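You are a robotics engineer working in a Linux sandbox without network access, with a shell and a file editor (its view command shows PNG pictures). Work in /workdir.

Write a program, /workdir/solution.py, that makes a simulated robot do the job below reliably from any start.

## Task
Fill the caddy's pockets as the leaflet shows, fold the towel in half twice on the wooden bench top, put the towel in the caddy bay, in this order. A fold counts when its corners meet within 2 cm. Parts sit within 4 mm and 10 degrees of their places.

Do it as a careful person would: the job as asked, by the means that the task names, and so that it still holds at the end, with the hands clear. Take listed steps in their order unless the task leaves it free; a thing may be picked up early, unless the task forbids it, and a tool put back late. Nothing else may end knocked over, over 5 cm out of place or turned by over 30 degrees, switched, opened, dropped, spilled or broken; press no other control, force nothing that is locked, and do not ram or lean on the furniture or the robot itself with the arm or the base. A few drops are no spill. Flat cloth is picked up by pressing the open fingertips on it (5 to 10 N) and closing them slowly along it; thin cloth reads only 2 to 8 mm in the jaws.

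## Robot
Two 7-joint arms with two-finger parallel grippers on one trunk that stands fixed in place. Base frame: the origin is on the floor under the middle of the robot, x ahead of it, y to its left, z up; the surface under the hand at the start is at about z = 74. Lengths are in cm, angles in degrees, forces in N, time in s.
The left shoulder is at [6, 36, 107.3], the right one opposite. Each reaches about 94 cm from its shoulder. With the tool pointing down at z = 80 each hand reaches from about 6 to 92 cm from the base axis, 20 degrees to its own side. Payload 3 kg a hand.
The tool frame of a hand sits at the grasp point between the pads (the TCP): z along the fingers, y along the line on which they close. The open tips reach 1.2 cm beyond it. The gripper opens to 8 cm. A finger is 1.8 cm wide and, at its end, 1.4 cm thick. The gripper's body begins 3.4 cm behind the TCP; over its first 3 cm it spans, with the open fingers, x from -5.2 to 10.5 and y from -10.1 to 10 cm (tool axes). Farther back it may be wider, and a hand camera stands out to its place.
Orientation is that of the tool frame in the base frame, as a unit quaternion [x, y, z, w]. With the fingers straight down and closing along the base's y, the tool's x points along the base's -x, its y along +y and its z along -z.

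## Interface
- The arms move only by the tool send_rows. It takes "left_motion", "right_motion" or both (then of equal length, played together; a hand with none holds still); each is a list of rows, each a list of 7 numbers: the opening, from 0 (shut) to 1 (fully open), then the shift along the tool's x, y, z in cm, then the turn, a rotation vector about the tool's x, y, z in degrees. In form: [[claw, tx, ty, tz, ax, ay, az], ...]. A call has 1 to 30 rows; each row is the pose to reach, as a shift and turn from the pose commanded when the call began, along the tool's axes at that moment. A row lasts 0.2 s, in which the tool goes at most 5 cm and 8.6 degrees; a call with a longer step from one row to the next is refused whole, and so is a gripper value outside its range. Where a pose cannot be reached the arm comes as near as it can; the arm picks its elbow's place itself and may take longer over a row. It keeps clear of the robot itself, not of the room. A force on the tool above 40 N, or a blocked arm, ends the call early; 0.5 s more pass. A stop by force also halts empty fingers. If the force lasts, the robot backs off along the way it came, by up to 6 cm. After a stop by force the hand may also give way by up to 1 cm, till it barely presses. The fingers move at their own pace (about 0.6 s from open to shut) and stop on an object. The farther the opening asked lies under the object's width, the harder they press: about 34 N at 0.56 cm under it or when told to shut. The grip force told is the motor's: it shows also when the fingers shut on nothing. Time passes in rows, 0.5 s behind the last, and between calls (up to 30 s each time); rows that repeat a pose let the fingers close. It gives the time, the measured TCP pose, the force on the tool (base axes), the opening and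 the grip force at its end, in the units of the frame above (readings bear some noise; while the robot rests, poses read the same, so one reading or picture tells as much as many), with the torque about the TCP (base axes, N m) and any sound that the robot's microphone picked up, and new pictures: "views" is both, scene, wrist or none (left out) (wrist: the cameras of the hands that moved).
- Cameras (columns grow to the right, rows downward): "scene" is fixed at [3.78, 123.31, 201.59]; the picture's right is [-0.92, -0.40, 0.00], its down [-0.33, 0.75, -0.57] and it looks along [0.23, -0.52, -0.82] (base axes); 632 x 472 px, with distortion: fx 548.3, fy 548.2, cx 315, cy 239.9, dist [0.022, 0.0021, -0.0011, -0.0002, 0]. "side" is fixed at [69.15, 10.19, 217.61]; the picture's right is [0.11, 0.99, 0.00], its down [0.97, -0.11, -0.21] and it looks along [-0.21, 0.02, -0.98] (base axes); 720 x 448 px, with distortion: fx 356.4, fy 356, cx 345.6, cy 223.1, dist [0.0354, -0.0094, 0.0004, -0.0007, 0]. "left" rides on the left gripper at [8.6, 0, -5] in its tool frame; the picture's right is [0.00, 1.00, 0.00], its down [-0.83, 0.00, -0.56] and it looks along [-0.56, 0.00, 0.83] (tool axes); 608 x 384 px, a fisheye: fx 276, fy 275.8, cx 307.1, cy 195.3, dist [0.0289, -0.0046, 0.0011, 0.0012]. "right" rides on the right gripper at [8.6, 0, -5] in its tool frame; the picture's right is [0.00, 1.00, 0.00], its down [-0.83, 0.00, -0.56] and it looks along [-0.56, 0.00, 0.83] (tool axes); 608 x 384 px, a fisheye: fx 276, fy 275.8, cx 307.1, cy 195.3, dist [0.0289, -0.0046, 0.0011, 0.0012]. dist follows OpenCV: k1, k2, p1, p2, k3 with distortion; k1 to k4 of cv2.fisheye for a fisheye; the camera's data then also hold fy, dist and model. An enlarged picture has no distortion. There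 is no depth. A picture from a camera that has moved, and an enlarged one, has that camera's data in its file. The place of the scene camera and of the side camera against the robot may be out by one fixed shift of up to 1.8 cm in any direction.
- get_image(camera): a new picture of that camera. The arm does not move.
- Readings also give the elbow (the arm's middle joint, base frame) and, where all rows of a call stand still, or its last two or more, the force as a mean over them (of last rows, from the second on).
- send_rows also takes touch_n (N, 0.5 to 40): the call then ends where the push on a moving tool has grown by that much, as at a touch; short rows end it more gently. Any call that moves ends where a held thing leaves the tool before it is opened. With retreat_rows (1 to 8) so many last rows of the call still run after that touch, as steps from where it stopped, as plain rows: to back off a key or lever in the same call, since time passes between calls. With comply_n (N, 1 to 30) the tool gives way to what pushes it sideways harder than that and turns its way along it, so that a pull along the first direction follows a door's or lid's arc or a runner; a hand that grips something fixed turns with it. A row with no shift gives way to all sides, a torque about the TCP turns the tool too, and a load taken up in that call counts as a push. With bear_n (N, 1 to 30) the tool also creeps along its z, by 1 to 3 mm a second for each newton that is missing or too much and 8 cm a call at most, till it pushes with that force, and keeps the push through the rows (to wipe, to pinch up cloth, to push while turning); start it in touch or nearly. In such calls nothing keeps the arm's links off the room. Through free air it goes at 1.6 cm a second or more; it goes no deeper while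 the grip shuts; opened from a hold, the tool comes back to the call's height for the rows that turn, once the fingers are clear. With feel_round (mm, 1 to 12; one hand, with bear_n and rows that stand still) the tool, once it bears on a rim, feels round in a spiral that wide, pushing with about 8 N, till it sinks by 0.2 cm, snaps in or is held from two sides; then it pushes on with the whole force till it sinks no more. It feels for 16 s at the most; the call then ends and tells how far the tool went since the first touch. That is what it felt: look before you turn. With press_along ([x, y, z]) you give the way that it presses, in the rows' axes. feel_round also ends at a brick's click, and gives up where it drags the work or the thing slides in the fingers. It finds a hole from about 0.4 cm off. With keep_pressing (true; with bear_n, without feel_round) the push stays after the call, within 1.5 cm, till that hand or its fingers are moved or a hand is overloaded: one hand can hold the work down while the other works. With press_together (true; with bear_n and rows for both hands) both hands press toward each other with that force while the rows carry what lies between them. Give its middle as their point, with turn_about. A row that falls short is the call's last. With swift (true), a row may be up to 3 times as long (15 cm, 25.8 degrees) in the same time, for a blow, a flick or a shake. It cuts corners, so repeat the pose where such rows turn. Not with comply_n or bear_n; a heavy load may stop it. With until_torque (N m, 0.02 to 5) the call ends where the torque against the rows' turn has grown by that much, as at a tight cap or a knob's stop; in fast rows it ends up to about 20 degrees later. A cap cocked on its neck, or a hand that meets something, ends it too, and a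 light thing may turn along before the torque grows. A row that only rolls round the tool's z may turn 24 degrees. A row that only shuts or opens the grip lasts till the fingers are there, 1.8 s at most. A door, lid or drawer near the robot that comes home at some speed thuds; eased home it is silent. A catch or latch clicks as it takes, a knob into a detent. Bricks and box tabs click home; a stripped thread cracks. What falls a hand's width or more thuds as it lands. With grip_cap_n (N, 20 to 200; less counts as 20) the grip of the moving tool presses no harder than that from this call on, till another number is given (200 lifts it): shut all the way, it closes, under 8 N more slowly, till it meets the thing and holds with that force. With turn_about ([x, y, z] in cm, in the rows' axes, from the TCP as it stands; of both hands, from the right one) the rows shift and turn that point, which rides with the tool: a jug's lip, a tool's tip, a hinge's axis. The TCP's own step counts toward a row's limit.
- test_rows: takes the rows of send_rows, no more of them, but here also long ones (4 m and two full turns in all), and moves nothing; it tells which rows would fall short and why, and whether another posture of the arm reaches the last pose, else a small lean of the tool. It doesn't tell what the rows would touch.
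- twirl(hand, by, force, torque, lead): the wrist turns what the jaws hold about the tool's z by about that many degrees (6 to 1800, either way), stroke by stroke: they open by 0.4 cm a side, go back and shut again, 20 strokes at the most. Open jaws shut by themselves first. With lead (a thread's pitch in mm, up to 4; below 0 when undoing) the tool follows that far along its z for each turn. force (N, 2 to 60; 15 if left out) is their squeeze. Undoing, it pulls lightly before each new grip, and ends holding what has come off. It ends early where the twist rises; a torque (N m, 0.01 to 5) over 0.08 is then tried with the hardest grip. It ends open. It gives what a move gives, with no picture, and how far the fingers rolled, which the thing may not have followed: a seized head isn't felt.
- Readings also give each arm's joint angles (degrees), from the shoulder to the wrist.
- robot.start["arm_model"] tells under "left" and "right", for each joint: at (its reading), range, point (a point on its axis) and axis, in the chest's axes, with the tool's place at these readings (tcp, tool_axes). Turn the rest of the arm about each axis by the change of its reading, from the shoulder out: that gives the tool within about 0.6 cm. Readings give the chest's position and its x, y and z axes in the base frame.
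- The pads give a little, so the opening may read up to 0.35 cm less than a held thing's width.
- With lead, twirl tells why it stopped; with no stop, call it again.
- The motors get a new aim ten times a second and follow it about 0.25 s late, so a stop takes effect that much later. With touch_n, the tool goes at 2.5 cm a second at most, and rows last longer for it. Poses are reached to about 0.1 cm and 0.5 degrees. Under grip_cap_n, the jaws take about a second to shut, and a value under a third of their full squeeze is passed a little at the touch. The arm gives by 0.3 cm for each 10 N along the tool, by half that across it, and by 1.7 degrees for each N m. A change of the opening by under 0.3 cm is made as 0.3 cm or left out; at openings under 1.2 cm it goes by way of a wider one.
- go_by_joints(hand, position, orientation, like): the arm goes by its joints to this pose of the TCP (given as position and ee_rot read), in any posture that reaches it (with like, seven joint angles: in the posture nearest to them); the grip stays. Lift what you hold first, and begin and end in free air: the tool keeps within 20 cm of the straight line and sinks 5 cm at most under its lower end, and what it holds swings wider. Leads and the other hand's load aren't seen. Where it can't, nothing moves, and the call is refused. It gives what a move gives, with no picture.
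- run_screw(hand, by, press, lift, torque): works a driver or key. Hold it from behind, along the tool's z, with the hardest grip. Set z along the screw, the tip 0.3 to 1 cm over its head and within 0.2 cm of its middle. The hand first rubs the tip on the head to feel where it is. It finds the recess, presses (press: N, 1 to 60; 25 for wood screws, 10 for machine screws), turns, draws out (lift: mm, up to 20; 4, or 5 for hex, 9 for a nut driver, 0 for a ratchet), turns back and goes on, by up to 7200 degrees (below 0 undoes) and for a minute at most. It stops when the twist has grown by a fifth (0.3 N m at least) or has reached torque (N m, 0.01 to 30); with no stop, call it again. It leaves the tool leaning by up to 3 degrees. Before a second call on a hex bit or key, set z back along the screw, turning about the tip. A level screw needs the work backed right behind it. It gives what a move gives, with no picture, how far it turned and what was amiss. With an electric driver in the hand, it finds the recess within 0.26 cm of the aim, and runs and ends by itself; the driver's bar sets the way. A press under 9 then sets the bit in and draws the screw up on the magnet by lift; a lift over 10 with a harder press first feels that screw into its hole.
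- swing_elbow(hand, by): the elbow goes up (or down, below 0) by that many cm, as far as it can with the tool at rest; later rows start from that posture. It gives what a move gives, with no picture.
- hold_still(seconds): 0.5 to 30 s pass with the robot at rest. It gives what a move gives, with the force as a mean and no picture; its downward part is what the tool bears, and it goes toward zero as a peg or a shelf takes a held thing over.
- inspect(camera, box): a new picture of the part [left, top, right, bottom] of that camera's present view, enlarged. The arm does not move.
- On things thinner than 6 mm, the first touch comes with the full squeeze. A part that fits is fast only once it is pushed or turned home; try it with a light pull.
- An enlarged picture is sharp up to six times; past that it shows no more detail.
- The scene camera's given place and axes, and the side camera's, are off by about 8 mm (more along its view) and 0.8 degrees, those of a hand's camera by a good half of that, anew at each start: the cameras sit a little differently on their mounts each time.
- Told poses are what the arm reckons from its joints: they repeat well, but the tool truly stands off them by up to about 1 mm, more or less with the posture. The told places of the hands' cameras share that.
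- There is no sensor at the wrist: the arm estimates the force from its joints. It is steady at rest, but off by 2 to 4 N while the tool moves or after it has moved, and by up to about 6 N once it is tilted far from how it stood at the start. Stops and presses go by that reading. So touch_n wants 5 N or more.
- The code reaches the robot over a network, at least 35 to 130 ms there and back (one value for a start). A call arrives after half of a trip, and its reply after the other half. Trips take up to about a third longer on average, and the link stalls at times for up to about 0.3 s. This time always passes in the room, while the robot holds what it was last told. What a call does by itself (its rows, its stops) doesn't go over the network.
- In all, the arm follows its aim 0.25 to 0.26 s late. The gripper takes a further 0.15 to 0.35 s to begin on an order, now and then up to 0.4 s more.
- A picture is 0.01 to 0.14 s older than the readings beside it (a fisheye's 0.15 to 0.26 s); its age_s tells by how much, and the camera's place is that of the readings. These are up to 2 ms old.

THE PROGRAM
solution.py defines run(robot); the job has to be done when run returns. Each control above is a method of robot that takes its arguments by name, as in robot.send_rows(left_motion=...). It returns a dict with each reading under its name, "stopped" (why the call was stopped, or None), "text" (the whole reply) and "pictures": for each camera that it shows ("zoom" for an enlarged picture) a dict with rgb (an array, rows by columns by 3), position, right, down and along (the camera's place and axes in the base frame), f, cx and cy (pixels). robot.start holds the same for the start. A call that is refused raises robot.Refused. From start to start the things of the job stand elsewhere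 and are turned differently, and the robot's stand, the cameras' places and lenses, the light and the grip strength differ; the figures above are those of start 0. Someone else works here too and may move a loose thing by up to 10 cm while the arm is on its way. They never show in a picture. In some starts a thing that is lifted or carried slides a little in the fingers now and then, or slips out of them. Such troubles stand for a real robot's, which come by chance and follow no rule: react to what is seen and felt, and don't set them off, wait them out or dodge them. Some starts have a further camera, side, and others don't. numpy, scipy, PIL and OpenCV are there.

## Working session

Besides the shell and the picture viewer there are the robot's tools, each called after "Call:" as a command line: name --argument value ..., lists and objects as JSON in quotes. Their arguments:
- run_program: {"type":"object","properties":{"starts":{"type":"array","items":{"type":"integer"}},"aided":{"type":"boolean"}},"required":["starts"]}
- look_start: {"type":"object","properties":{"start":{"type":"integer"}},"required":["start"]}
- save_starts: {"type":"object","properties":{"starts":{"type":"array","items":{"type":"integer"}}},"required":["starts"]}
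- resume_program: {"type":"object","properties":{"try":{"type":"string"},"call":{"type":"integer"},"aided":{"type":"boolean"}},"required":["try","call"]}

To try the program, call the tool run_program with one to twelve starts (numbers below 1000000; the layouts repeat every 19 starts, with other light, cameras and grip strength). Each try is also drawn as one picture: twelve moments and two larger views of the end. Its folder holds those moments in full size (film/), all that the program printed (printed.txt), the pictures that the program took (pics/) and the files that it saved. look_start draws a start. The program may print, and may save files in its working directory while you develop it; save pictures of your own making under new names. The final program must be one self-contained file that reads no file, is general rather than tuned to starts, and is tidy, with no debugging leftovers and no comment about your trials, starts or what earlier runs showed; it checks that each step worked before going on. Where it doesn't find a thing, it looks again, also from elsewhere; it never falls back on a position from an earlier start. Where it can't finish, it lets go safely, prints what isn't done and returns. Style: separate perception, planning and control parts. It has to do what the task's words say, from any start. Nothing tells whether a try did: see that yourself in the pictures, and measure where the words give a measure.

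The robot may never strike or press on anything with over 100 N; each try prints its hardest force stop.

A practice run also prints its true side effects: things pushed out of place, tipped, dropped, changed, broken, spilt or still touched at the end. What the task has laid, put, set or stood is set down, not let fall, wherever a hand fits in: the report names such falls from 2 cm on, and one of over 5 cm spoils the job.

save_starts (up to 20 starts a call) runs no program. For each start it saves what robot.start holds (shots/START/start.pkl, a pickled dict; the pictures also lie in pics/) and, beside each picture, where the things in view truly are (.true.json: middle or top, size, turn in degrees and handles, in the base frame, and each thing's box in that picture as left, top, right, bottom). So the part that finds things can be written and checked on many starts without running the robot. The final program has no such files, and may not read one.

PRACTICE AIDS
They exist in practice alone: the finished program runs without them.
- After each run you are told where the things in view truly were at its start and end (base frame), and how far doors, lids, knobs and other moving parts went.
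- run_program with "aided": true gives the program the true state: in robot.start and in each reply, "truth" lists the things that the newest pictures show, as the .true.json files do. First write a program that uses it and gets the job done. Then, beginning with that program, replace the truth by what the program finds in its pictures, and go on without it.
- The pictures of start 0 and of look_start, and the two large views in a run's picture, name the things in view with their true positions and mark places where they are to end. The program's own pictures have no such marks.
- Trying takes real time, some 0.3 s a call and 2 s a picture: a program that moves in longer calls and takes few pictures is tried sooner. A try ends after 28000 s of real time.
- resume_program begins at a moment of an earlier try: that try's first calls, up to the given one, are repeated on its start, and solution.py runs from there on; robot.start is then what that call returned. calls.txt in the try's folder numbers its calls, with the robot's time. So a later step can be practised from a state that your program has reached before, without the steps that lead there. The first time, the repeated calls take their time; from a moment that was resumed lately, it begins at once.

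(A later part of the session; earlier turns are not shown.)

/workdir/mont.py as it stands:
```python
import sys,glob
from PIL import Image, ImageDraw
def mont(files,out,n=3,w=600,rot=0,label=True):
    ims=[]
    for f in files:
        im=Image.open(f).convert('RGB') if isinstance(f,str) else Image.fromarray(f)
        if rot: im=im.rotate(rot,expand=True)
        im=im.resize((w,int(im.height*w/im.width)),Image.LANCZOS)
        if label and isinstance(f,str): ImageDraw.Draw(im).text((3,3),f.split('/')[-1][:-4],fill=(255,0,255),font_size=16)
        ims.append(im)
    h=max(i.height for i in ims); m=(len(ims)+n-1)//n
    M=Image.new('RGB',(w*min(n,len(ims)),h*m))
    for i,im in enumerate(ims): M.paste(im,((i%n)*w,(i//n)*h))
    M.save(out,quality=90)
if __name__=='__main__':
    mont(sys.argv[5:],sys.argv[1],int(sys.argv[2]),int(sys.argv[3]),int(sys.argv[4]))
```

Call:
run_program --starts '[0,1,2,7]' --aided true

```text
start 0: the program ran to its end; ended at 26 s after 11 calls; force stops 0; side effects: none; picture: runs/004_start0/film.png
truly, at the start (base frame, cm): spare servo middle [42.7, -13.2, 77.2], turned -90.0 degrees; grease pot middle [53.1, -10.1, 77.6], turned -118.0 degrees; fuse case middle [38.1, -13.2, 77.3], turned -90.0 degrees; spare motor middle [47.7, -13.2, 78.5], turned -90.0 degrees; purple cell middle [62.9, -11.0, 78.6], turned -90.0 degrees; purple cell middle [62.9, -15.4, 78.6], turned -90.0 degrees; battery pack middle [54.4, -23.1, 75.0], turned -175.0 degrees; towel middle [50.5, 39.5, 76.1], its own corners [[55.9, 37.6, 74.1], [53.2, 50.4, 75.6], [51.2, 48.2, 74.1], [39.9, 30.4, 74.1]], 25% lying open; wooden bench top top [67.5, 37.0, 74.0], turned 90.0 degrees; caddy bay top [50.5, 13.0, 74.6], turned -90.0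 degrees; processor module middle [57.1, -52.8, 76.4], turned -90.0 degrees; cube relay middle [62.7, -57.3, 76.9], turned -90.0 degrees; cube relay middle [62.7, -51.1, 76.9], turned -90.0 degrees; module board middle [65.5, -57.3, 75.0], turned -90.0 degrees; driver module middle [68.3, -57.3, 76.6], turned -90.0 degrees; driver module middle [68.3, -51.3, 76.6], turned -90.0 degrees
truly, at the end (base frame, cm): spare servo middle [42.7, -13.2, 77.2], turned -90.0 degrees; grease pot middle [53.1, -10.1, 77.6], turned -118.0 degrees; fuse case middle [38.1, -13.2, 77.3], turned -90.0 degrees; spare motor middle [47.7, -13.2, 78.5], turned -90.0 degrees; purple cell middle [62.9, -11.0, 78.6], turned -90.0 degrees; purple cell middle [62.9, -15.4, 78.6], turned -90.0 degrees; battery pack middle [54.4, -23.1, 75.0], turned -175.0 degrees; towel middle [50.5, 39.4, 76.1], its own corners [[55.9, 37.6, 74.1], [53.2, 50.4, 75.6], [51.3, 48.1, 74.1], [39.8, 30.0, 74.1]], 26% lying open; wooden bench top top [67.5, 37.0, 74.0], turned 90.0 degrees; caddy bay top [50.5, 13.0, 74.6], turned -90.0 degrees; spares board middle [50.5, -13.2, 75.2], turned -90.0 degrees; pit caddy middle [50.5, 9.0, 75.5], turned -90.0 degrees
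.2, -2.6, 9.2, 163.3, 1.3, 19.2, 49.6]
2 rows 1.2 s real 5.5 None [41.84, 32.41, 76.18] [-0.1, 1.4, 1.4] 3.56 [1.1, 17.8, 1.8, 159.7, -10.9, 2.6, 58.8]
4.9 7.3 None [41.9, 32.41, 75.47] [-2.6, 0.8, 1.1] 3.56 0.0
time_s: 7.3
left_position: [41.9, 32.41, 75.47]
left_ee_rot: [-0.383, 0.924, 0.0, 0.0]
left_wrist_force: [-2.6, 0.8, 1.1]
left_mean force: [-1.11, 1.13, 1.23]
left_moment: [-0.14, -0.28, 0.23]
left_width: 3.56
left_grip_force: 0.0
left_joint angles: [2.0, 19.4, 0.9, 159.3, -11.1, 1.3, 58.9]
left_elbow: [24.3, 35.2, 134.4]
right_position: [44.93, -19.95, 105.0]
right_ee_rot: [0.0, 1.0, 0.0, 0.0]
right_wrist_force: [3.9, -1.5, 0.6]
right_mean force: [4.07, -1.66, 0.61]
right_moment: [0.29, 0.27, -0.34]
right_width: 7.99
right_grip_force: 0.2
right_joint angles: [-7.8, -23.4, 28.8, 143.3, 13.0, 58.1, 11.9]
right_elbow: [0.68, -31.3, 139.18]
left joints allow a turn about the tool's z of: [310.0, -120.0]
chest position: [-0.02, 0.0, 107.3]
chest axes: [[1.0, 0.0, 0.0001], [0.0, 1.0, 0.0], [-0.0001, 0.0, 1.0]]
20.2 15.2 None [41.88, 32.45, 75.41] [-3.8, 2.3, 20.4] 0.1 0.4
3 rows 3.5 s real 16.4 stopped in row 3 (left hand): the held thing left the tool; the commanded pose is now the measured one [41.87, 32.37, 78.72] [-1.5, -1.5, -0.9] 0.0 [-1.5, 11.8, 5.0, 161.4, -8.8, 6.8, 57.1]
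12 rows 4.5 s real 19.4 None [45.01, 39.97, 99.98] [0.3, 0.4, 0.3] 0.0 [-9.6, -21.7, 3.9, 152.8, 2.0, 48.8, 37.6]
[{'name': 'towel', 'centre': [50.5, 39.4, 76.1], 'corners': [[40.0, 39.5, 75.5], [39.8, 30.0, 74.1], [59.7, 38.9, 75.8], [53.2, 50.4, 75.6]], 'top_z': 81.2, 'own_corners': [[55.9, 37.6, 74.1], [53.2, 50.4, 75.6], [51.3, 48.1, 74.1], [39.8, 30.0, 74.1]], 'lies_open': 0.26}]
9 rows 3.5 s real 21.9 None [45.13, 39.95, 125.07] [-0.2, 0.3, -0.7] 0.0 [-9.8, -29.2, 3.0, 121.3, 1.5, 87.7, 37.7]
[{'name': 'towel', 'centre': [50.5, 39.4, 76.1], 'corners': [[40.0, 39.5, 75.5], [39.8, 30.0, 74.1], [59.7, 38.9, 75.8], [53.2, 50.4, 75.6]], 'top_z': 81.2, 'own_corners': [[55.9, 37.6, 74.1], [53.2, 50.4, 75.6], [51.3, 48.1, 74.1], [39.8, 30.0, 74.1]], 'lies_open': 0.26}]
13 rows 2.3 s real 25.2 None [45.03, -4.98, 100.02] [-0.7, 1.0, 0.8] 7.99 [29.0, -6.9, 0.8, 144.6, 77.3, 43.0, -121.3]
[{'name': 'towel', 'centre': [50.5, 39.4, 76.1], 'corners': [[40.0, 39.5, 75.5], [39.8, 30.0, 74.1], [59.7, 38.9, 75.8], [53.2, 50.4, 75.6]], 'top_z': 81.2, 'own_corners': [[55.9, 37.6, 74.1], [53.2, 50.4, 75.6], [51.3, 48.1, 74.1], [39.8, 30.0, 74.1]], 'lies_open': 0.26}]
wall 3798.1299200057983

start 1: the program ran to its end; ended at 23 s after 11 calls; force stops 0; side effects: none; picture: runs/004_start1/film.png
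truly, at the start (base frame, cm): spare servo middle [42.7, -13.2, 77.2], turned -90.0 degrees; grease pot middle [53.1, -13.2, 77.6], turned -90.0 degrees; fuse case middle [33.2, -6.3, 75.1], turned 42.0 degrees; spare motor middle [47.6, -10.3, 78.5], turned -105.0 degrees; purple cell middle [62.9, -11.0, 78.6], turned -90.0 degrees; purple cell middle [62.9, -15.4, 78.6], turned -90.0 degrees; battery pack middle [58.0, -13.2, 78.7], turned -90.0 degrees; towel middle [54.8, 45.4, 75.9], its own corners [[59.0, 45.1, 74.1], [61.9, 56.2, 74.1], [54.7, 58.2, 74.1], [41.8, 39.1, 74.1]], 31% lying open; wooden bench top top [67.5, 37.0, 74.0], turned 90.0 degrees; caddy bay top [50.5, 13.0, 74.6], turned -90.0 degrees; spares board middle [50.5, -13.2, 75.2], turned -90.0 degrees; pit caddy middle [50.5, 9.0, 75.5], turned -90.0 degrees; pit kit leaflet middle [79.9, 22.0, 87.3], turned -86.0 degrees
truly, at the end (base frame, cm): spare servo middle [42.7, -13.2, 77.2], turned -90.0 degrees; grease pot middle [53.1, -13.2, 77.6], turned -90.0 degrees; fuse case middle [33.2, -6.3, 75.1], turned 42.0 degrees; spare motor middle [47.6, -10.3, 78.5], turned -105.0 degrees; purple cell middle [62.9, -11.0, 78.6], turned -90.0 degrees; purple cell middle [62.9, -15.4, 78.6], turned -90.0 degrees; battery pack middle [58.0, -13.2, 78.7], turned -90.0 degrees; towel middle [54.7, 45.4, 75.9], its own corners [[59.0, 45.1, 74.1], [61.9, 56.2, 74.1], [54.7, 58.2, 74.1], [41.2, 39.0, 74.1]], 31% lying open; wooden bench top top [67.5, 37.0, 74.0], turned 90.0 degrees; caddy bay top [50.5, 13.0, 74.6], turned -90.0 degrees; spares board middle [50.5, -13.2, 75.2], turned -90.0 degrees; pit caddy middle [50.5, 9.0, 75.5], turned -90.0 degrees
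.4, 4.2, 143.4, 1.7, 57.0, 20.9]
6 rows 2.8 s real 4.0 None [43.74, 41.07, 85.0] [0.9, -0.2, 2.1] 3.6 [-14.2, 0.1, 6.6, 159.7, -0.2, 20.2, 37.5]
2 rows 1.0 s real 5.0 None [43.76, 41.09, 76.27] [0.2, 0.1, 2.0] 3.6 [-11.3, 18.8, 1.9, 156.3, -7.4, 5.1, 42.7]
4.5 6.9 None [43.84, 41.14, 75.39] [-0.4, 1.1, 4.8] 3.6 0.0
time_s: 6.9
left_position: [43.84, 41.14, 75.39]
left_ee_rot: [-0.382, 0.924, 0.001, 0.0]
left_wrist_force: [-0.4, 1.1, 4.8]
left_mean force: [0.0, 1.23, 1.56]
left_moment: [0.2, 0.02, -0.07]
left_width: 3.6
left_grip_force: 0.0
left_joint angles: [-10.7, 20.7, 1.2, 155.9, -7.6, 3.5, 42.9]
left_elbow: [24.6, 39.3, 133.89]
right_position: [45.09, -19.98, 105.04]
right_ee_rot: [0.0, 1.0, 0.0, 0.0]
right_wrist_force: [1.7, -1.5, 1.4]
right_mean force: [1.52, -1.37, 1.48]
right_moment: [0.23, 0.1, 0.05]
right_width: 8.0
right_grip_force: 0.0
right_joint angles: [18.0, -20.4, 4.2, 143.4, 1.7, 57.0, 20.9]
right_elbow: [2.7, -36.4, 139.8]
left joints allow a turn about the tool's z of: [300.0, -130.0]
chest position: [0.02, -0.0, 107.3]
chest axes: [[1.0, 0.0, -0.0001], [0.0, 1.0, 0.0], [0.0001, 0.0, 1.0]]
11.6 11.7 None [43.88, 41.15, 75.41] [-0.2, 1.1, 8.0] 0.0 29.7
3 rows 4.2 s real 12.9 None [43.73, 41.07, 79.76] [1.3, 1.4, 1.5] 0.0 [-13.0, 11.1, 4.2, 158.4, -5.3, 10.6, 41.6]
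11 rows 4.0 s real 15.8 None [45.04, 40.02, 100.03] [-1.0, 0.5, 2.3] 0.0 [-11.9, -21.7, 6.2, 152.6, 2.8, 49.0, 37.2]
[{'name': 'towel', 'centre': [54.7, 45.4, 75.9], 'corners': [[41.2, 39.0, 74.1], [58.5, 38.3, 74.9], [61.9, 56.2, 74.1], [54.7, 58.2, 74.1]], 'top_z': 80.8, 'own_corners': [[59.0, 45.1, 74.1], [61.9, 56.2, 74.1], [54.7, 58.2, 74.1], [41.2, 39.0, 74.1]], 'lies_open': 0.31}]
9 rows 3.5 s real 18.3 None [45.05, 40.01, 124.97] [0.9, 0.5, 0.4] 0.0 [-11.9, -29.3, 4.6, 121.4, 2.1, 87.9, 36.7]
[{'name': 'towel', 'centre': [54.7, 45.4, 75.9], 'corners': [[41.2, 39.0, 74.1], [58.5, 38.3, 74.9], [61.9, 56.2, 74.1], [54.7, 58.2, 74.1]], 'top_z': 80.8, 'own_corners': [[59.0, 45.1, 74.1], [61.9, 56.2, 74.1], [54.7, 58.2, 74.1], [41.2, 39.0, 74.1]], 'lies_open': 0.31}]
13 rows 2.7 s real 22.3 None [44.92, -5.13, 99.96] [0.7, 1.2, 1.9] 8.0 [66.8, -9.0, -36.1, 145.3, 74.0, 38.2, -120.2]
[{'name': 'towel', 'centre': [54.7, 45.4, 75.9], 'corners': [[41.2, 39.0, 74.1], [58.5, 38.3, 74.9], [61.9, 56.2, 74.1], [54.7, 58.2, 74.1]], 'top_z': 80.8, 'own_corners': [[59.0, 45.1, 74.1], [61.9, 56.2, 74.1], [54.7, 58.2, 74.1], [41.2, 39.0, 74.1]], 'lies_open': 0.31}]
wall 3790.189188718796

start 2: the program ran to its end; ended at 21 s after 11 calls; force stops 0; side effects: none; picture: runs/004_start2/film.png
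truly, at the start (base frame, cm): spare servo middle [44.0, -21.8, 75.0], turned -19.0 degrees; grease pot middle [56.8, -9.5, 77.6], turned 35.0 degrees; fuse case middle [36.4, -13.7, 77.3], turned 28.0 degrees; spare motor middle [47.7, -13.2, 78.5], turned -90.0 degrees; purple cell middle [62.9, -11.0, 78.6], turned -90.0 degrees; purple cell middle [62.9, -15.4, 78.6], turned -90.0 degrees; battery pack middle [54.8, -17.6, 78.7], turned -174.0 degrees; towel middle [52.2, 44.2, 75.9], its own corners [[57.3, 44.0, 74.1], [56.6, 54.1, 74.1], [54.0, 54.0, 74.1], [40.0, 39.6, 74.1]], 32% lying open; wooden bench top top [67.5, 37.0, 74.0], turned 90.0 degrees; caddy bay top [50.5, 12.9, 74.6], turned -90.0 degrees; spares board middle [50.5, -13.2, 75.2], turned -90.0 degrees; pit caddy middle [50.5, 9.0, 75.5], turned -90.0 degrees; pit kit leaflet middle [79.1, 20.9, 87.3], turned -94.0 degrees; team t-shirt middle [78.5, 60.8, 76.6], its own corners (two of the hem, then the upper outer ends) [[84.0, 63.1, 74.6], [81.4, 58.4, 74.2], [77.6, 64.2, 74.1], [78.7, 46.2, 74.7]], the middle of its top edge [74.5, 57.0, 74.2], 20% lying open
truly, at the end (base frame, cm): spare servo middle [44.0, -21.8, 75.0], turned -19.0 degrees; grease pot middle [56.8, -9.5, 77.6], turned 35.0 degrees; fuse case middle [36.4, -13.7, 77.3], turned 28.0 degrees; spare motor middle [47.7, -13.2, 78.5], turned -90.0 degrees; purple cell middle [62.9, -11.0, 78.6], turned -90.0 degrees; purple cell middle [62.9, -15.4, 78.6], turned -90.0 degrees; battery pack middle [54.8, -17.6, 78.7], turned -174.0 degrees; towel middle [52.2, 44.2, 75.8], its own corners [[57.3, 44.0, 74.1], [56.6, 54.1, 74.1], [54.0, 54.0, 74.1], [39.3, 38.7, 74.1]], 33% lying open; wooden bench top top [67.5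, 37.0, 74.0], turned 90.0 degrees; caddy bay top [50.5, 12.9, 74.6], turned -90.0 degrees; spares board middle [50.5, -13.2, 75.2], turned -90.0 degrees; pit caddy middle [50.5, 9.0, 75.5], turned -90.0 degrees
 -20.7, 4.4, 143.8, 2.0, 56.7, 20.7]
6 rows 2.6 s real 3.0 None [42.0, 41.62, 85.04] [2.4, -0.8, 1.2] 3.6 [-10.7, -2.1, 1.9, 162.7, 0.1, 19.5, 36.3]
2 rows 2.0 s real 4.2 None [41.98, 41.61, 76.15] [1.6, 1.0, 1.7] 3.6 [-9.6, 17.9, 0.1, 159.3, -2.9, 2.9, 38.4]
5.1 5.9 None [42.02, 41.61, 75.68] [1.8, 1.1, 4.1] 3.6 0.0
time_s: 5.9
left_position: [42.02, 41.61, 75.68]
left_ee_rot: [-0.383, 0.924, 0.001, 0.0]
left_wrist_force: [1.8, 1.1, 4.1]
left_mean force: [1.3, 1.3, 3.5]
left_moment: [-0.07, 0.25, 0.11]
left_width: 3.6
left_grip_force: 0.0
left_joint angles: [-9.5, 19.0, 0.0, 159.0, -2.9, 2.0, 38.4]
left_elbow: [23.92, 39.01, 134.48]
right_position: [45.02, -19.98, 105.01]
right_ee_rot: [0.0, 1.0, 0.0, 0.0]
right_wrist_force: [1.1, 0.5, -0.7]
right_mean force: [1.18, 0.47, -0.68]
right_moment: [-0.09, 0.12, -0.02]
right_width: 7.99
right_grip_force: 0.0
right_joint angles: [17.7, -20.5, 4.4, 143.6, 1.9, 56.9, 20.8]
right_elbow: [2.61, -36.4, 139.79]
left joints allow a turn about the tool's z of: [300.0, -130.0]
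chest position: [0.0, -0.0, 107.3]
chest axes: [[1.0, 0.0, 0.0], [0.0, 1.0, 0.0], [0.0, 0.0, 1.0]]
12.4 10.8 None [42.02, 41.59, 75.39] [1.8, 0.0, 5.3] 0.0 20.8
3 rows 3.3 s real 12.0 None [41.94, 41.63, 79.82] [-0.2, 1.5, 2.6] 0.0 [-12.0, 9.4, 2.7, 161.6, -0.5, 8.8, 36.3]
11 rows 4.1 s real 14.8 None [44.97, 39.93, 100.14] [0.5, 2.9, 0.1] 0.0 [-10.3, -22.0, 4.7, 152.8, 2.1, 49.0, 37.8]
[{'name': 'towel', 'centre': [52.2, 44.2, 75.8], 'corners': [[38.6, 38.6, 75.5], [45.8, 35.0, 74.4], [62.6, 42.8, 76.8], [53.9, 55.5, 74.1]], 'top_z': 79.7, 'own_corners': [[57.3, 44.0, 74.1], [56.6, 54.1, 74.1], [54.0, 54.0, 74.1], [39.3, 38.7, 74.1]], 'lies_open': 0.33}]
9 rows 4.0 s real 17.3 None [45.16, 40.08, 124.91] [0.6, 0.6, 1.5] 0.0 [-10.5, -29.1, 3.4, 121.4, 1.6, 87.8, 37.5]
[{'name': 'towel', 'centre': [52.2, 44.2, 75.8], 'corners': [[38.6, 38.6, 75.5], [45.8, 35.0, 74.4], [62.6, 42.8, 76.8], [53.9, 55.5, 74.1]], 'top_z': 79.7, 'own_corners': [[57.3, 44.0, 74.1], [56.6, 54.1, 74.1], [54.0, 54.0, 74.1], [39.3, 38.7, 74.1]], 'lies_open': 0.33}]
13 rows 2.2 s real 20.5 None [44.97, -5.02, 100.01] [1.3, -2.4, -2.2] 7.99 [66.8, -8.9, -35.9, 145.1, 73.5, 38.1, -119.7]
[{'name': 'towel', 'centre': [52.2, 44.2, 75.8], 'corners': [[38.6, 38.6, 75.5], [45.8, 35.0, 74.4], [62.6, 42.8, 76.8], [53.9, 55.5, 74.1]], 'top_z': 79.7, 'own_corners': [[57.3, 44.0, 74.1], [56.6, 54.1, 74.1], [54.0, 54.0, 74.1], [39.3, 38.7, 74.1]], 'lies_open': 0.33}]
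wall 3788.600159406662

start 7: the program ran to its end; ended at 23 s after 11 calls; force stops 1, the hardest at 40 N; side effects: none; picture: runs/004_start7/film.png
truly, at the start (base frame, cm): spare servo middle [42.7, -13.2, 77.2], turned -90.0 degrees; grease pot middle [53.1, -13.2, 77.6], turned -90.0 degrees; fuse case middle [32.6, -18.9, 75.1], turned 84.0 degrees; spare motor middle [36.4, -9.1, 78.5], turned 101.0 degrees; purple cell middle [62.9, -11.0, 78.6], turned -90.0 degrees; purple cell middle [67.8, -24.7, 75.0], turned 66.0 degrees; battery pack middle [59.1, -13.4, 78.7], turned -90.0 degrees; towel middle [51.6, 42.7, 75.9], its own corners [[55.8, 40.5, 74.1], [55.6, 52.7, 74.1], [52.4, 51.8, 74.1], [41.0, 37.0, 74.1]], 29% lying open; wooden bench top top [67.5, 37.0, 74.0], turned 90.0 degrees; caddy bay top [50.5, 12.9, 74.6], turned -90.0 degrees; spares board middle [50.5, -13.2, 75.2], turned -90.0 degrees; pit caddy middle [50.5, 9.0, 75.5], turned -90.0 degrees; pit kit leaflet middle [81.6, 22.0, 87.3], turned -81.0 degrees
truly, at the end (base frame, cm): spare servo middle [42.7, -13.2, 77.2], turned -90.0 degrees; grease pot middle [53.1, -13.2, 77.6], turned -90.0 degrees; fuse case middle [32.6, -18.9, 75.1], turned 84.0 degrees; spare motor middle [36.4, -9.1, 78.5], turned 101.0 degrees; purple cell middle [62.9, -11.0, 78.6], turned -90.0 degrees; purple cell middle [67.8, -24.7, 75.0], turned 66.0 degrees; battery pack middle [59.1, -13.4, 78.7], turned -90.0 degrees; towel middle [51.7, 42.6, 75.8], its own corners [[55.8, 40.5, 74.1], [55.7, 52.7, 74.1], [51.9, 51.8, 74.1], [40.9, 32.2, 74.1]], 31% lying open; wooden bench top top [67.5, 37.0, 74.0], turned 90.0 degrees; caddy bay top [50.5, 12.9, 74.6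], turned -90.0 degrees; spares board middle [50.5, -13.2, 75.2], turned -90.0 degrees; pit caddy middle [50.5, 9.0, 75.5], turned -90.0 degrees
8, 76.18] [0.7, 0.0, 0.8] 3.64 [-4.8, 18.4, 0.1, 158.1, -0.2, 3.6, 40.1]
6.9 7.0 None [43.08, 39.04, 75.35] [1.2, -3.0, 19.6] 3.22 0.8
time_s: 7.0
left_position: [43.08, 39.04, 75.35]
left_ee_rot: [-0.38, 0.925, 0.001, 0.004]
left_wrist_force: [1.2, -3.0, 19.6]
left_mean force: [-0.42, 0.16, 4.21]
left_moment: [0.14, 0.25, 0.08]
left_width: 3.22
left_grip_force: 0.8
left_joint angles: [-3.8, 20.3, -0.7, 157.7, -0.2, 1.6, 40.4]
left_elbow: [24.6, 37.39, 134.1]
right_position: [45.0, -20.0, 105.03]
right_ee_rot: [0.001, 1.0, 0.0, 0.001]
right_wrist_force: [-0.2, 0.3, -1.3]
right_mean force: [0.12, 0.31, -1.47]
right_moment: [-0.19, 0.09, -0.2]
right_width: 8.0
right_grip_force: 0.1
right_joint angles: [22.8, -20.5, -0.5, 143.6, -0.2, 56.8, 22.6]
right_elbow: [3.0, -37.41, 139.79]
left joints allow a turn about the tool's z of: [300.0, -130.0]
chest position: [-0.04, -0.01, 107.3]
chest axes: [[1.0, 0.0, 0.0002], [0.0, 1.0, 0.0001], [-0.0002, -0.0001, 1.0]]
14.2 12.5 stopped in row 11 (left hand): the force on the tool passed its limit at 40 N (the readings are from after the stop); the commanded pose is now the measured one [42.99, 38.97, 75.39] [0.4, 0.5, 1.2] 0.0 31.4
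3 rows 3.7 s real 13.7 None [43.05, 39.01, 79.96] [0.6, 0.9, 0.1] 0.0 [-4.0, 9.8, -0.5, 160.1, 0.0, 10.0, 40.2]
11 rows 3.9 s real 16.5 None [44.98, 40.04, 100.01] [0.0, -0.2, 0.3] 0.0 [-4.8, -21.5, -1.1, 152.5, -0.7, 49.3, 39.9]
[{'name': 'towel', 'centre': [51.7, 42.6, 75.8], 'corners': [[40.5, 45.3, 74.2], [40.9, 32.2, 74.1], [60.6, 40.0, 75.6], [58.5, 50.8, 74.1]], 'top_z': 80.5, 'own_corners': [[55.8, 40.5, 74.1], [55.7, 52.7, 74.1], [51.9, 51.8, 74.1], [40.9, 32.2, 74.1]], 'lies_open': 0.31}]
9 rows 3.6 s real 19.0 None [45.08, 40.03, 124.96] [1.2, 0.2, -0.5] 0.0 [-5.2, -29.1, -0.5, 121.3, -0.3, 88.0, 39.7]
[{'name': 'towel', 'centre': [51.7, 42.6, 75.8], 'corners': [[40.5, 45.3, 74.2], [40.9, 32.2, 74.1], [60.6, 40.0, 75.6], [58.5, 50.8, 74.1]], 'top_z': 80.5, 'own_corners': [[55.8, 40.5, 74.1], [55.7, 52.7, 74.1], [51.9, 51.8, 74.1], [40.9, 32.2, 74.1]], 'lies_open': 0.31}]
13 rows 2.4 s real 22.2 None [44.99, -4.98, 99.98] [0.7, -0.5, 3.1] 8.0 [82.9, -11.6, -51.3, 145.4, 71.3, 34.8, -118.9]
[{'name': 'towel', 'centre': [51.7, 42.6, 75.8], 'corners': [[40.5, 45.3, 74.2], [40.9, 32.2, 74.1], [60.6, 40.0, 75.6], [58.5, 50.8, 74.1]], 'top_z': 80.5, 'own_corners': [[55.8, 40.5, 74.1], [55.7, 52.7, 74.1], [51.9, 51.8, 74.1], [40.9, 32.2, 74.1]], 'lies_open': 0.31}]
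wall 3793.1971673965454
```

```bash
cd /workdir; ls runs; grep -h wall runs/00[4-7]*/printed.txt
```

```text
002_start0
003_start0
004_start0
004_start1
004_start2
004_start7
wall 3751.24849152565
wall 3798.1299200057983
wall 3751.5108704566956
wall 3790.189188718796
wall 3749.698846101761
wall 3788.600159406662
wall 3750.9636776447296
wall 3793.1971673965454
```

```bash
cd /workdir; ls runs/004_start0/pics/*.png | xargs -n1 basename | tr '\n' ' '; python3 mont.py v/a.jpg 3 608 0 $(ls runs/004_start0/pics/*left.png | sed -n 3,5p) $(ls runs/004_start2/pics/*left.png | sed -n 3,5p) $(ls runs/004_start7/pics/*left.png | sed -n 3,5p)
```

```text
000_left.png 000_right.png 000_scene.png 000_side.png 002_left.png 005_left.png 006_left.png 008_left.png 009_left.png 009_scene.png 010_left.png 010_scene.png 012_scene.png 013_zoom.png 
```

View /workdir/v/a.jpg

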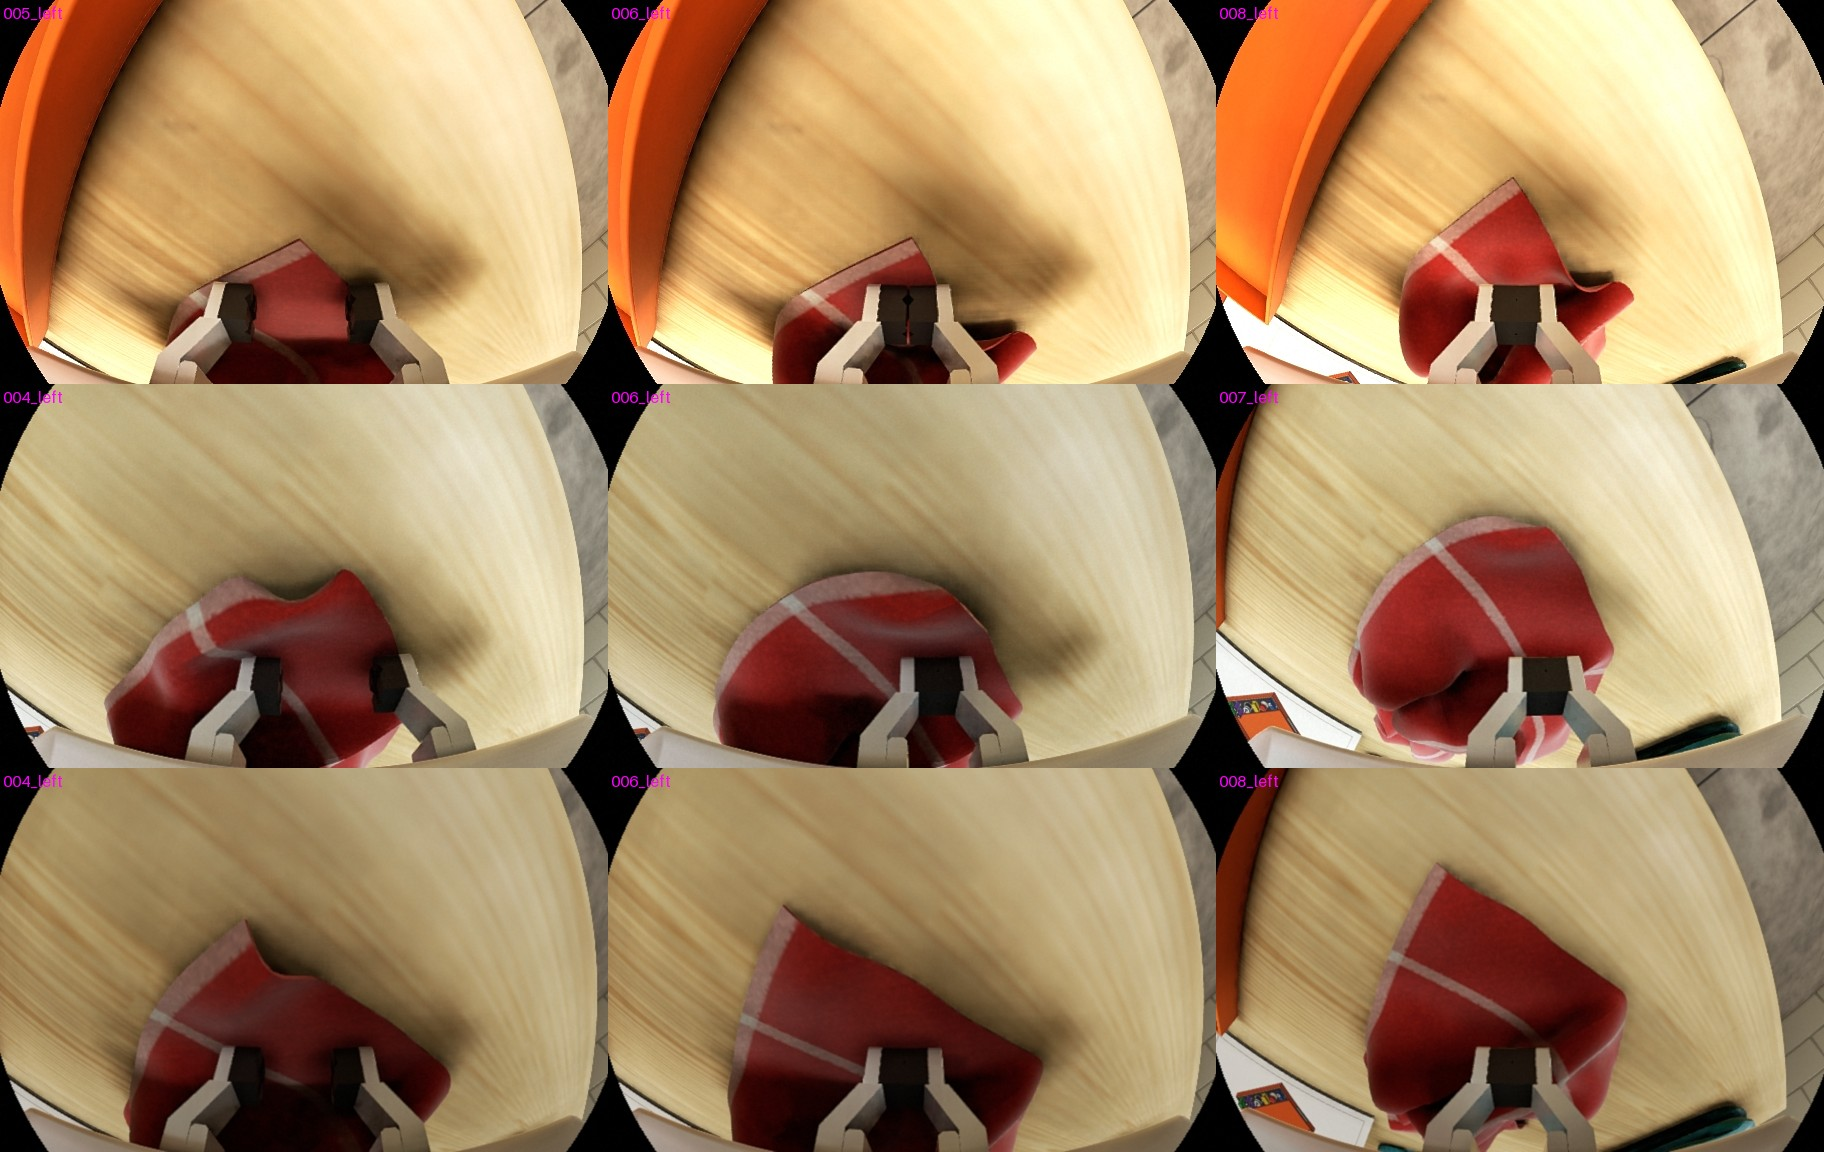

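```bash
cd /workdir
cat > ex.py <<'E'
import numpy as np, pickle, time, os, sys, re
from scipy.spatial.transform import Rotation as Rot
from PIL import Image
np.set_printoptions(precision=2,suppress=True,linewidth=200)
DOWN=Rot.from_quat([0,1,0,0])
def ry(a): return Rot.from_euler('y',a,degrees=True)
def rz(a): return Rot.from_euler('z',a,degrees=True)
def rx(a): return Rot.from_euler('x',a,degrees=True)
T0=time.time()
def L(*a):
    with open('log.txt','a') as f: print(f'[{time.time()-T0:.0f}]',*a,file=f)
def start_no(): return int(re.findall(r'start(\d+)',os.getcwd())[-1])
class X:
    def __init__(s,robot):
        s.robot=robot; s.r=robot.start; s.g={h:(1.0 if s.r[h+'_width']>7.5 else 0.0 if s.r[h+'_grip_force']>5 else s.r[h+'_width']/8) for h in('left','right')}
    def pose(s,h): return np.array(s.r[h+'_position'],float),Rot.from_quat(s.r[h+'_ee_rot'])
    def log(s,hs,tag=''):
        r=s.r
        L(tag,r['time_s'],(r['stopped'] or '')[:70],*[f"{h[0]} {r[h+'_position']} F{r.get(h+'_mean force',r[h+'_wrist_force'])} w{r[h+'_width']} g{r[h+'_grip_force']}" for h in hs])
    def path(s,P,v=4.5,w=8,hold=0,**k):
        """P: hand -> list of (p,R,g)"""
        hs=list(P); cur={h:(*s.pose(h),s.g[h]) for h in hs}; seq={h:[] for h in hs}
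        for i in range(len(P[hs[0]])):
            n=1; tg={}
            for h in hs:
                p,R,g=P[h][i]; p0,R0,g0=cur[h]
                tg[h]=(p0 if p is None else np.array(p,float),R0 if R is None else R,g0 if g is None else g)
                n=max(n,int(np.ceil(max(np.linalg.norm(tg[h][0]-p0)/v,np.degrees((R0.inv()*tg[h][1]).magnitude())/w))))
            for h in hs:
                p,R,g=tg[h]; p0,R0,g0=cur[h]; rv=(R0.inv()*R).as_rotvec()
                seq[h]+=[(p0+(p-p0)*j/n,R0*Rot.from_rotvec(rv*j/n),g) for j in range(1,n+1)]
                cur[h]=tg[h]
        for h in hs: seq[h]+=[seq[h][-1]]*hold
        N=len(seq[hs[0]]); views=k.pop('views',None)
        for a in range(0,N,30):
            m={}
            for h in hs:
                p0,R0=s.pose(h)
                m[h+'_motion']=[[float(g),*map(float,R0.inv().apply(p-p0)),*map(float,(R0.inv()*R).as_rotvec(degrees=True))] for p,R,g in seq[h][a:a+30]]
                s.g[h]=m[h+'_motion'][-1][0]
            if views and a+30>=N: m['views']=views
            s.r=s.robot.send_rows(**m,**k); s.log(hs)
            if s.r['stopped']: break
        return s.r
    def move(s,h,p=None,R=None,g=None,**k): return s.path({h:[(p,R,g)]},**k)
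    def rows(s,h,m,**k):
        s.r=s.robot.send_rows(**{h+'_motion':[list(map(float,x)) for x in m]},**k); s.g[h]=m[-1][0]; s.log([h],'rows'); return s.r
    def zoom(s,c,b):
        return s.robot.inspect(camera=c,box=[int(round(x)) for x in b])['pictures']['zoom']
    def zoom_at(s,h,P,half):
        p,R=s.pose(h); c=p+R.apply([8.6,0,-5]); d=R.inv().apply(np.array(P)-c)
        x=d[1];y=-.829*d[0]-.559*d[2];z=-.559*d[0]+.829*d[2]
        r=np.hypot(x,y); th=np.arctan2(r,z); u=307+276*th*x/r; v=195+276*th*y/r
        return s.zoom(h,[max(u-half,0),max(v-half,0),min(u+half,607),min(v+half,383)])
    def towel(s,r=None):
        t=[t for t in (r or s.r)['truth'] if t['name']=='towel']
        if t: L('towel',t[0]['own_corners'],t[0]['lies_open'],t[0]['top_z']); return t[0]
E
cat > solution.py <<'E'
import sys; sys.path.insert(0,'/workdir')
from ex import *
def run(robot):
    x=X(robot); e=start_no()//19
    c=np.array(x.towel()['own_corners'][3])
    x.move('right',[45,-20,105],DOWN)
    yaw,off,g,F=[(45,(3,3),1,7),(90,(3.5,1.5),0.7,7),(0,(1.5,3.5),0.7,7),(-45,(3,3),0.7,7),(90,(4.5,1.5),1,7),(0,(1.5,4.5),1,10)][e]
    R=rz(yaw)*DOWN
    p=c+[*off,0]
    x.move('left',[p[0],p[1],85],R,g=g)
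    x.move('left',[p[0],p[1],75.9],R,v=2,views='wrist'); x.towel()
    x.rows('left',[[g,0,0,0,0,0,0]]*6,bear_n=F)
    x.rows('left',[[g*(1-i/16),0,0,0,0,0,0] for i in range(1,9)],bear_n=F,views='wrist')
    x.rows('left',[[g*(1-i/16),0,0,0,0,0,0] for i in range(9,17)]+[[0,0,0,0,0,0,0]]*2,bear_n=F,views='wrist')
    x.move('left',[p[0],p[1],80],R,v=2,views='wrist');x.towel()
    if x.r['left_width']<0.05: return
    x.move('left',[45,40,125],R,v=3,views='both');x.towel()
    x.move('right',[45,-5,100],rz(90)*ry(-50)*DOWN)
    x.towel(robot.get_image(camera='scene'))
    x.zoom_at('right',[45,40,102],130)
E
```

```text
(no output)
```

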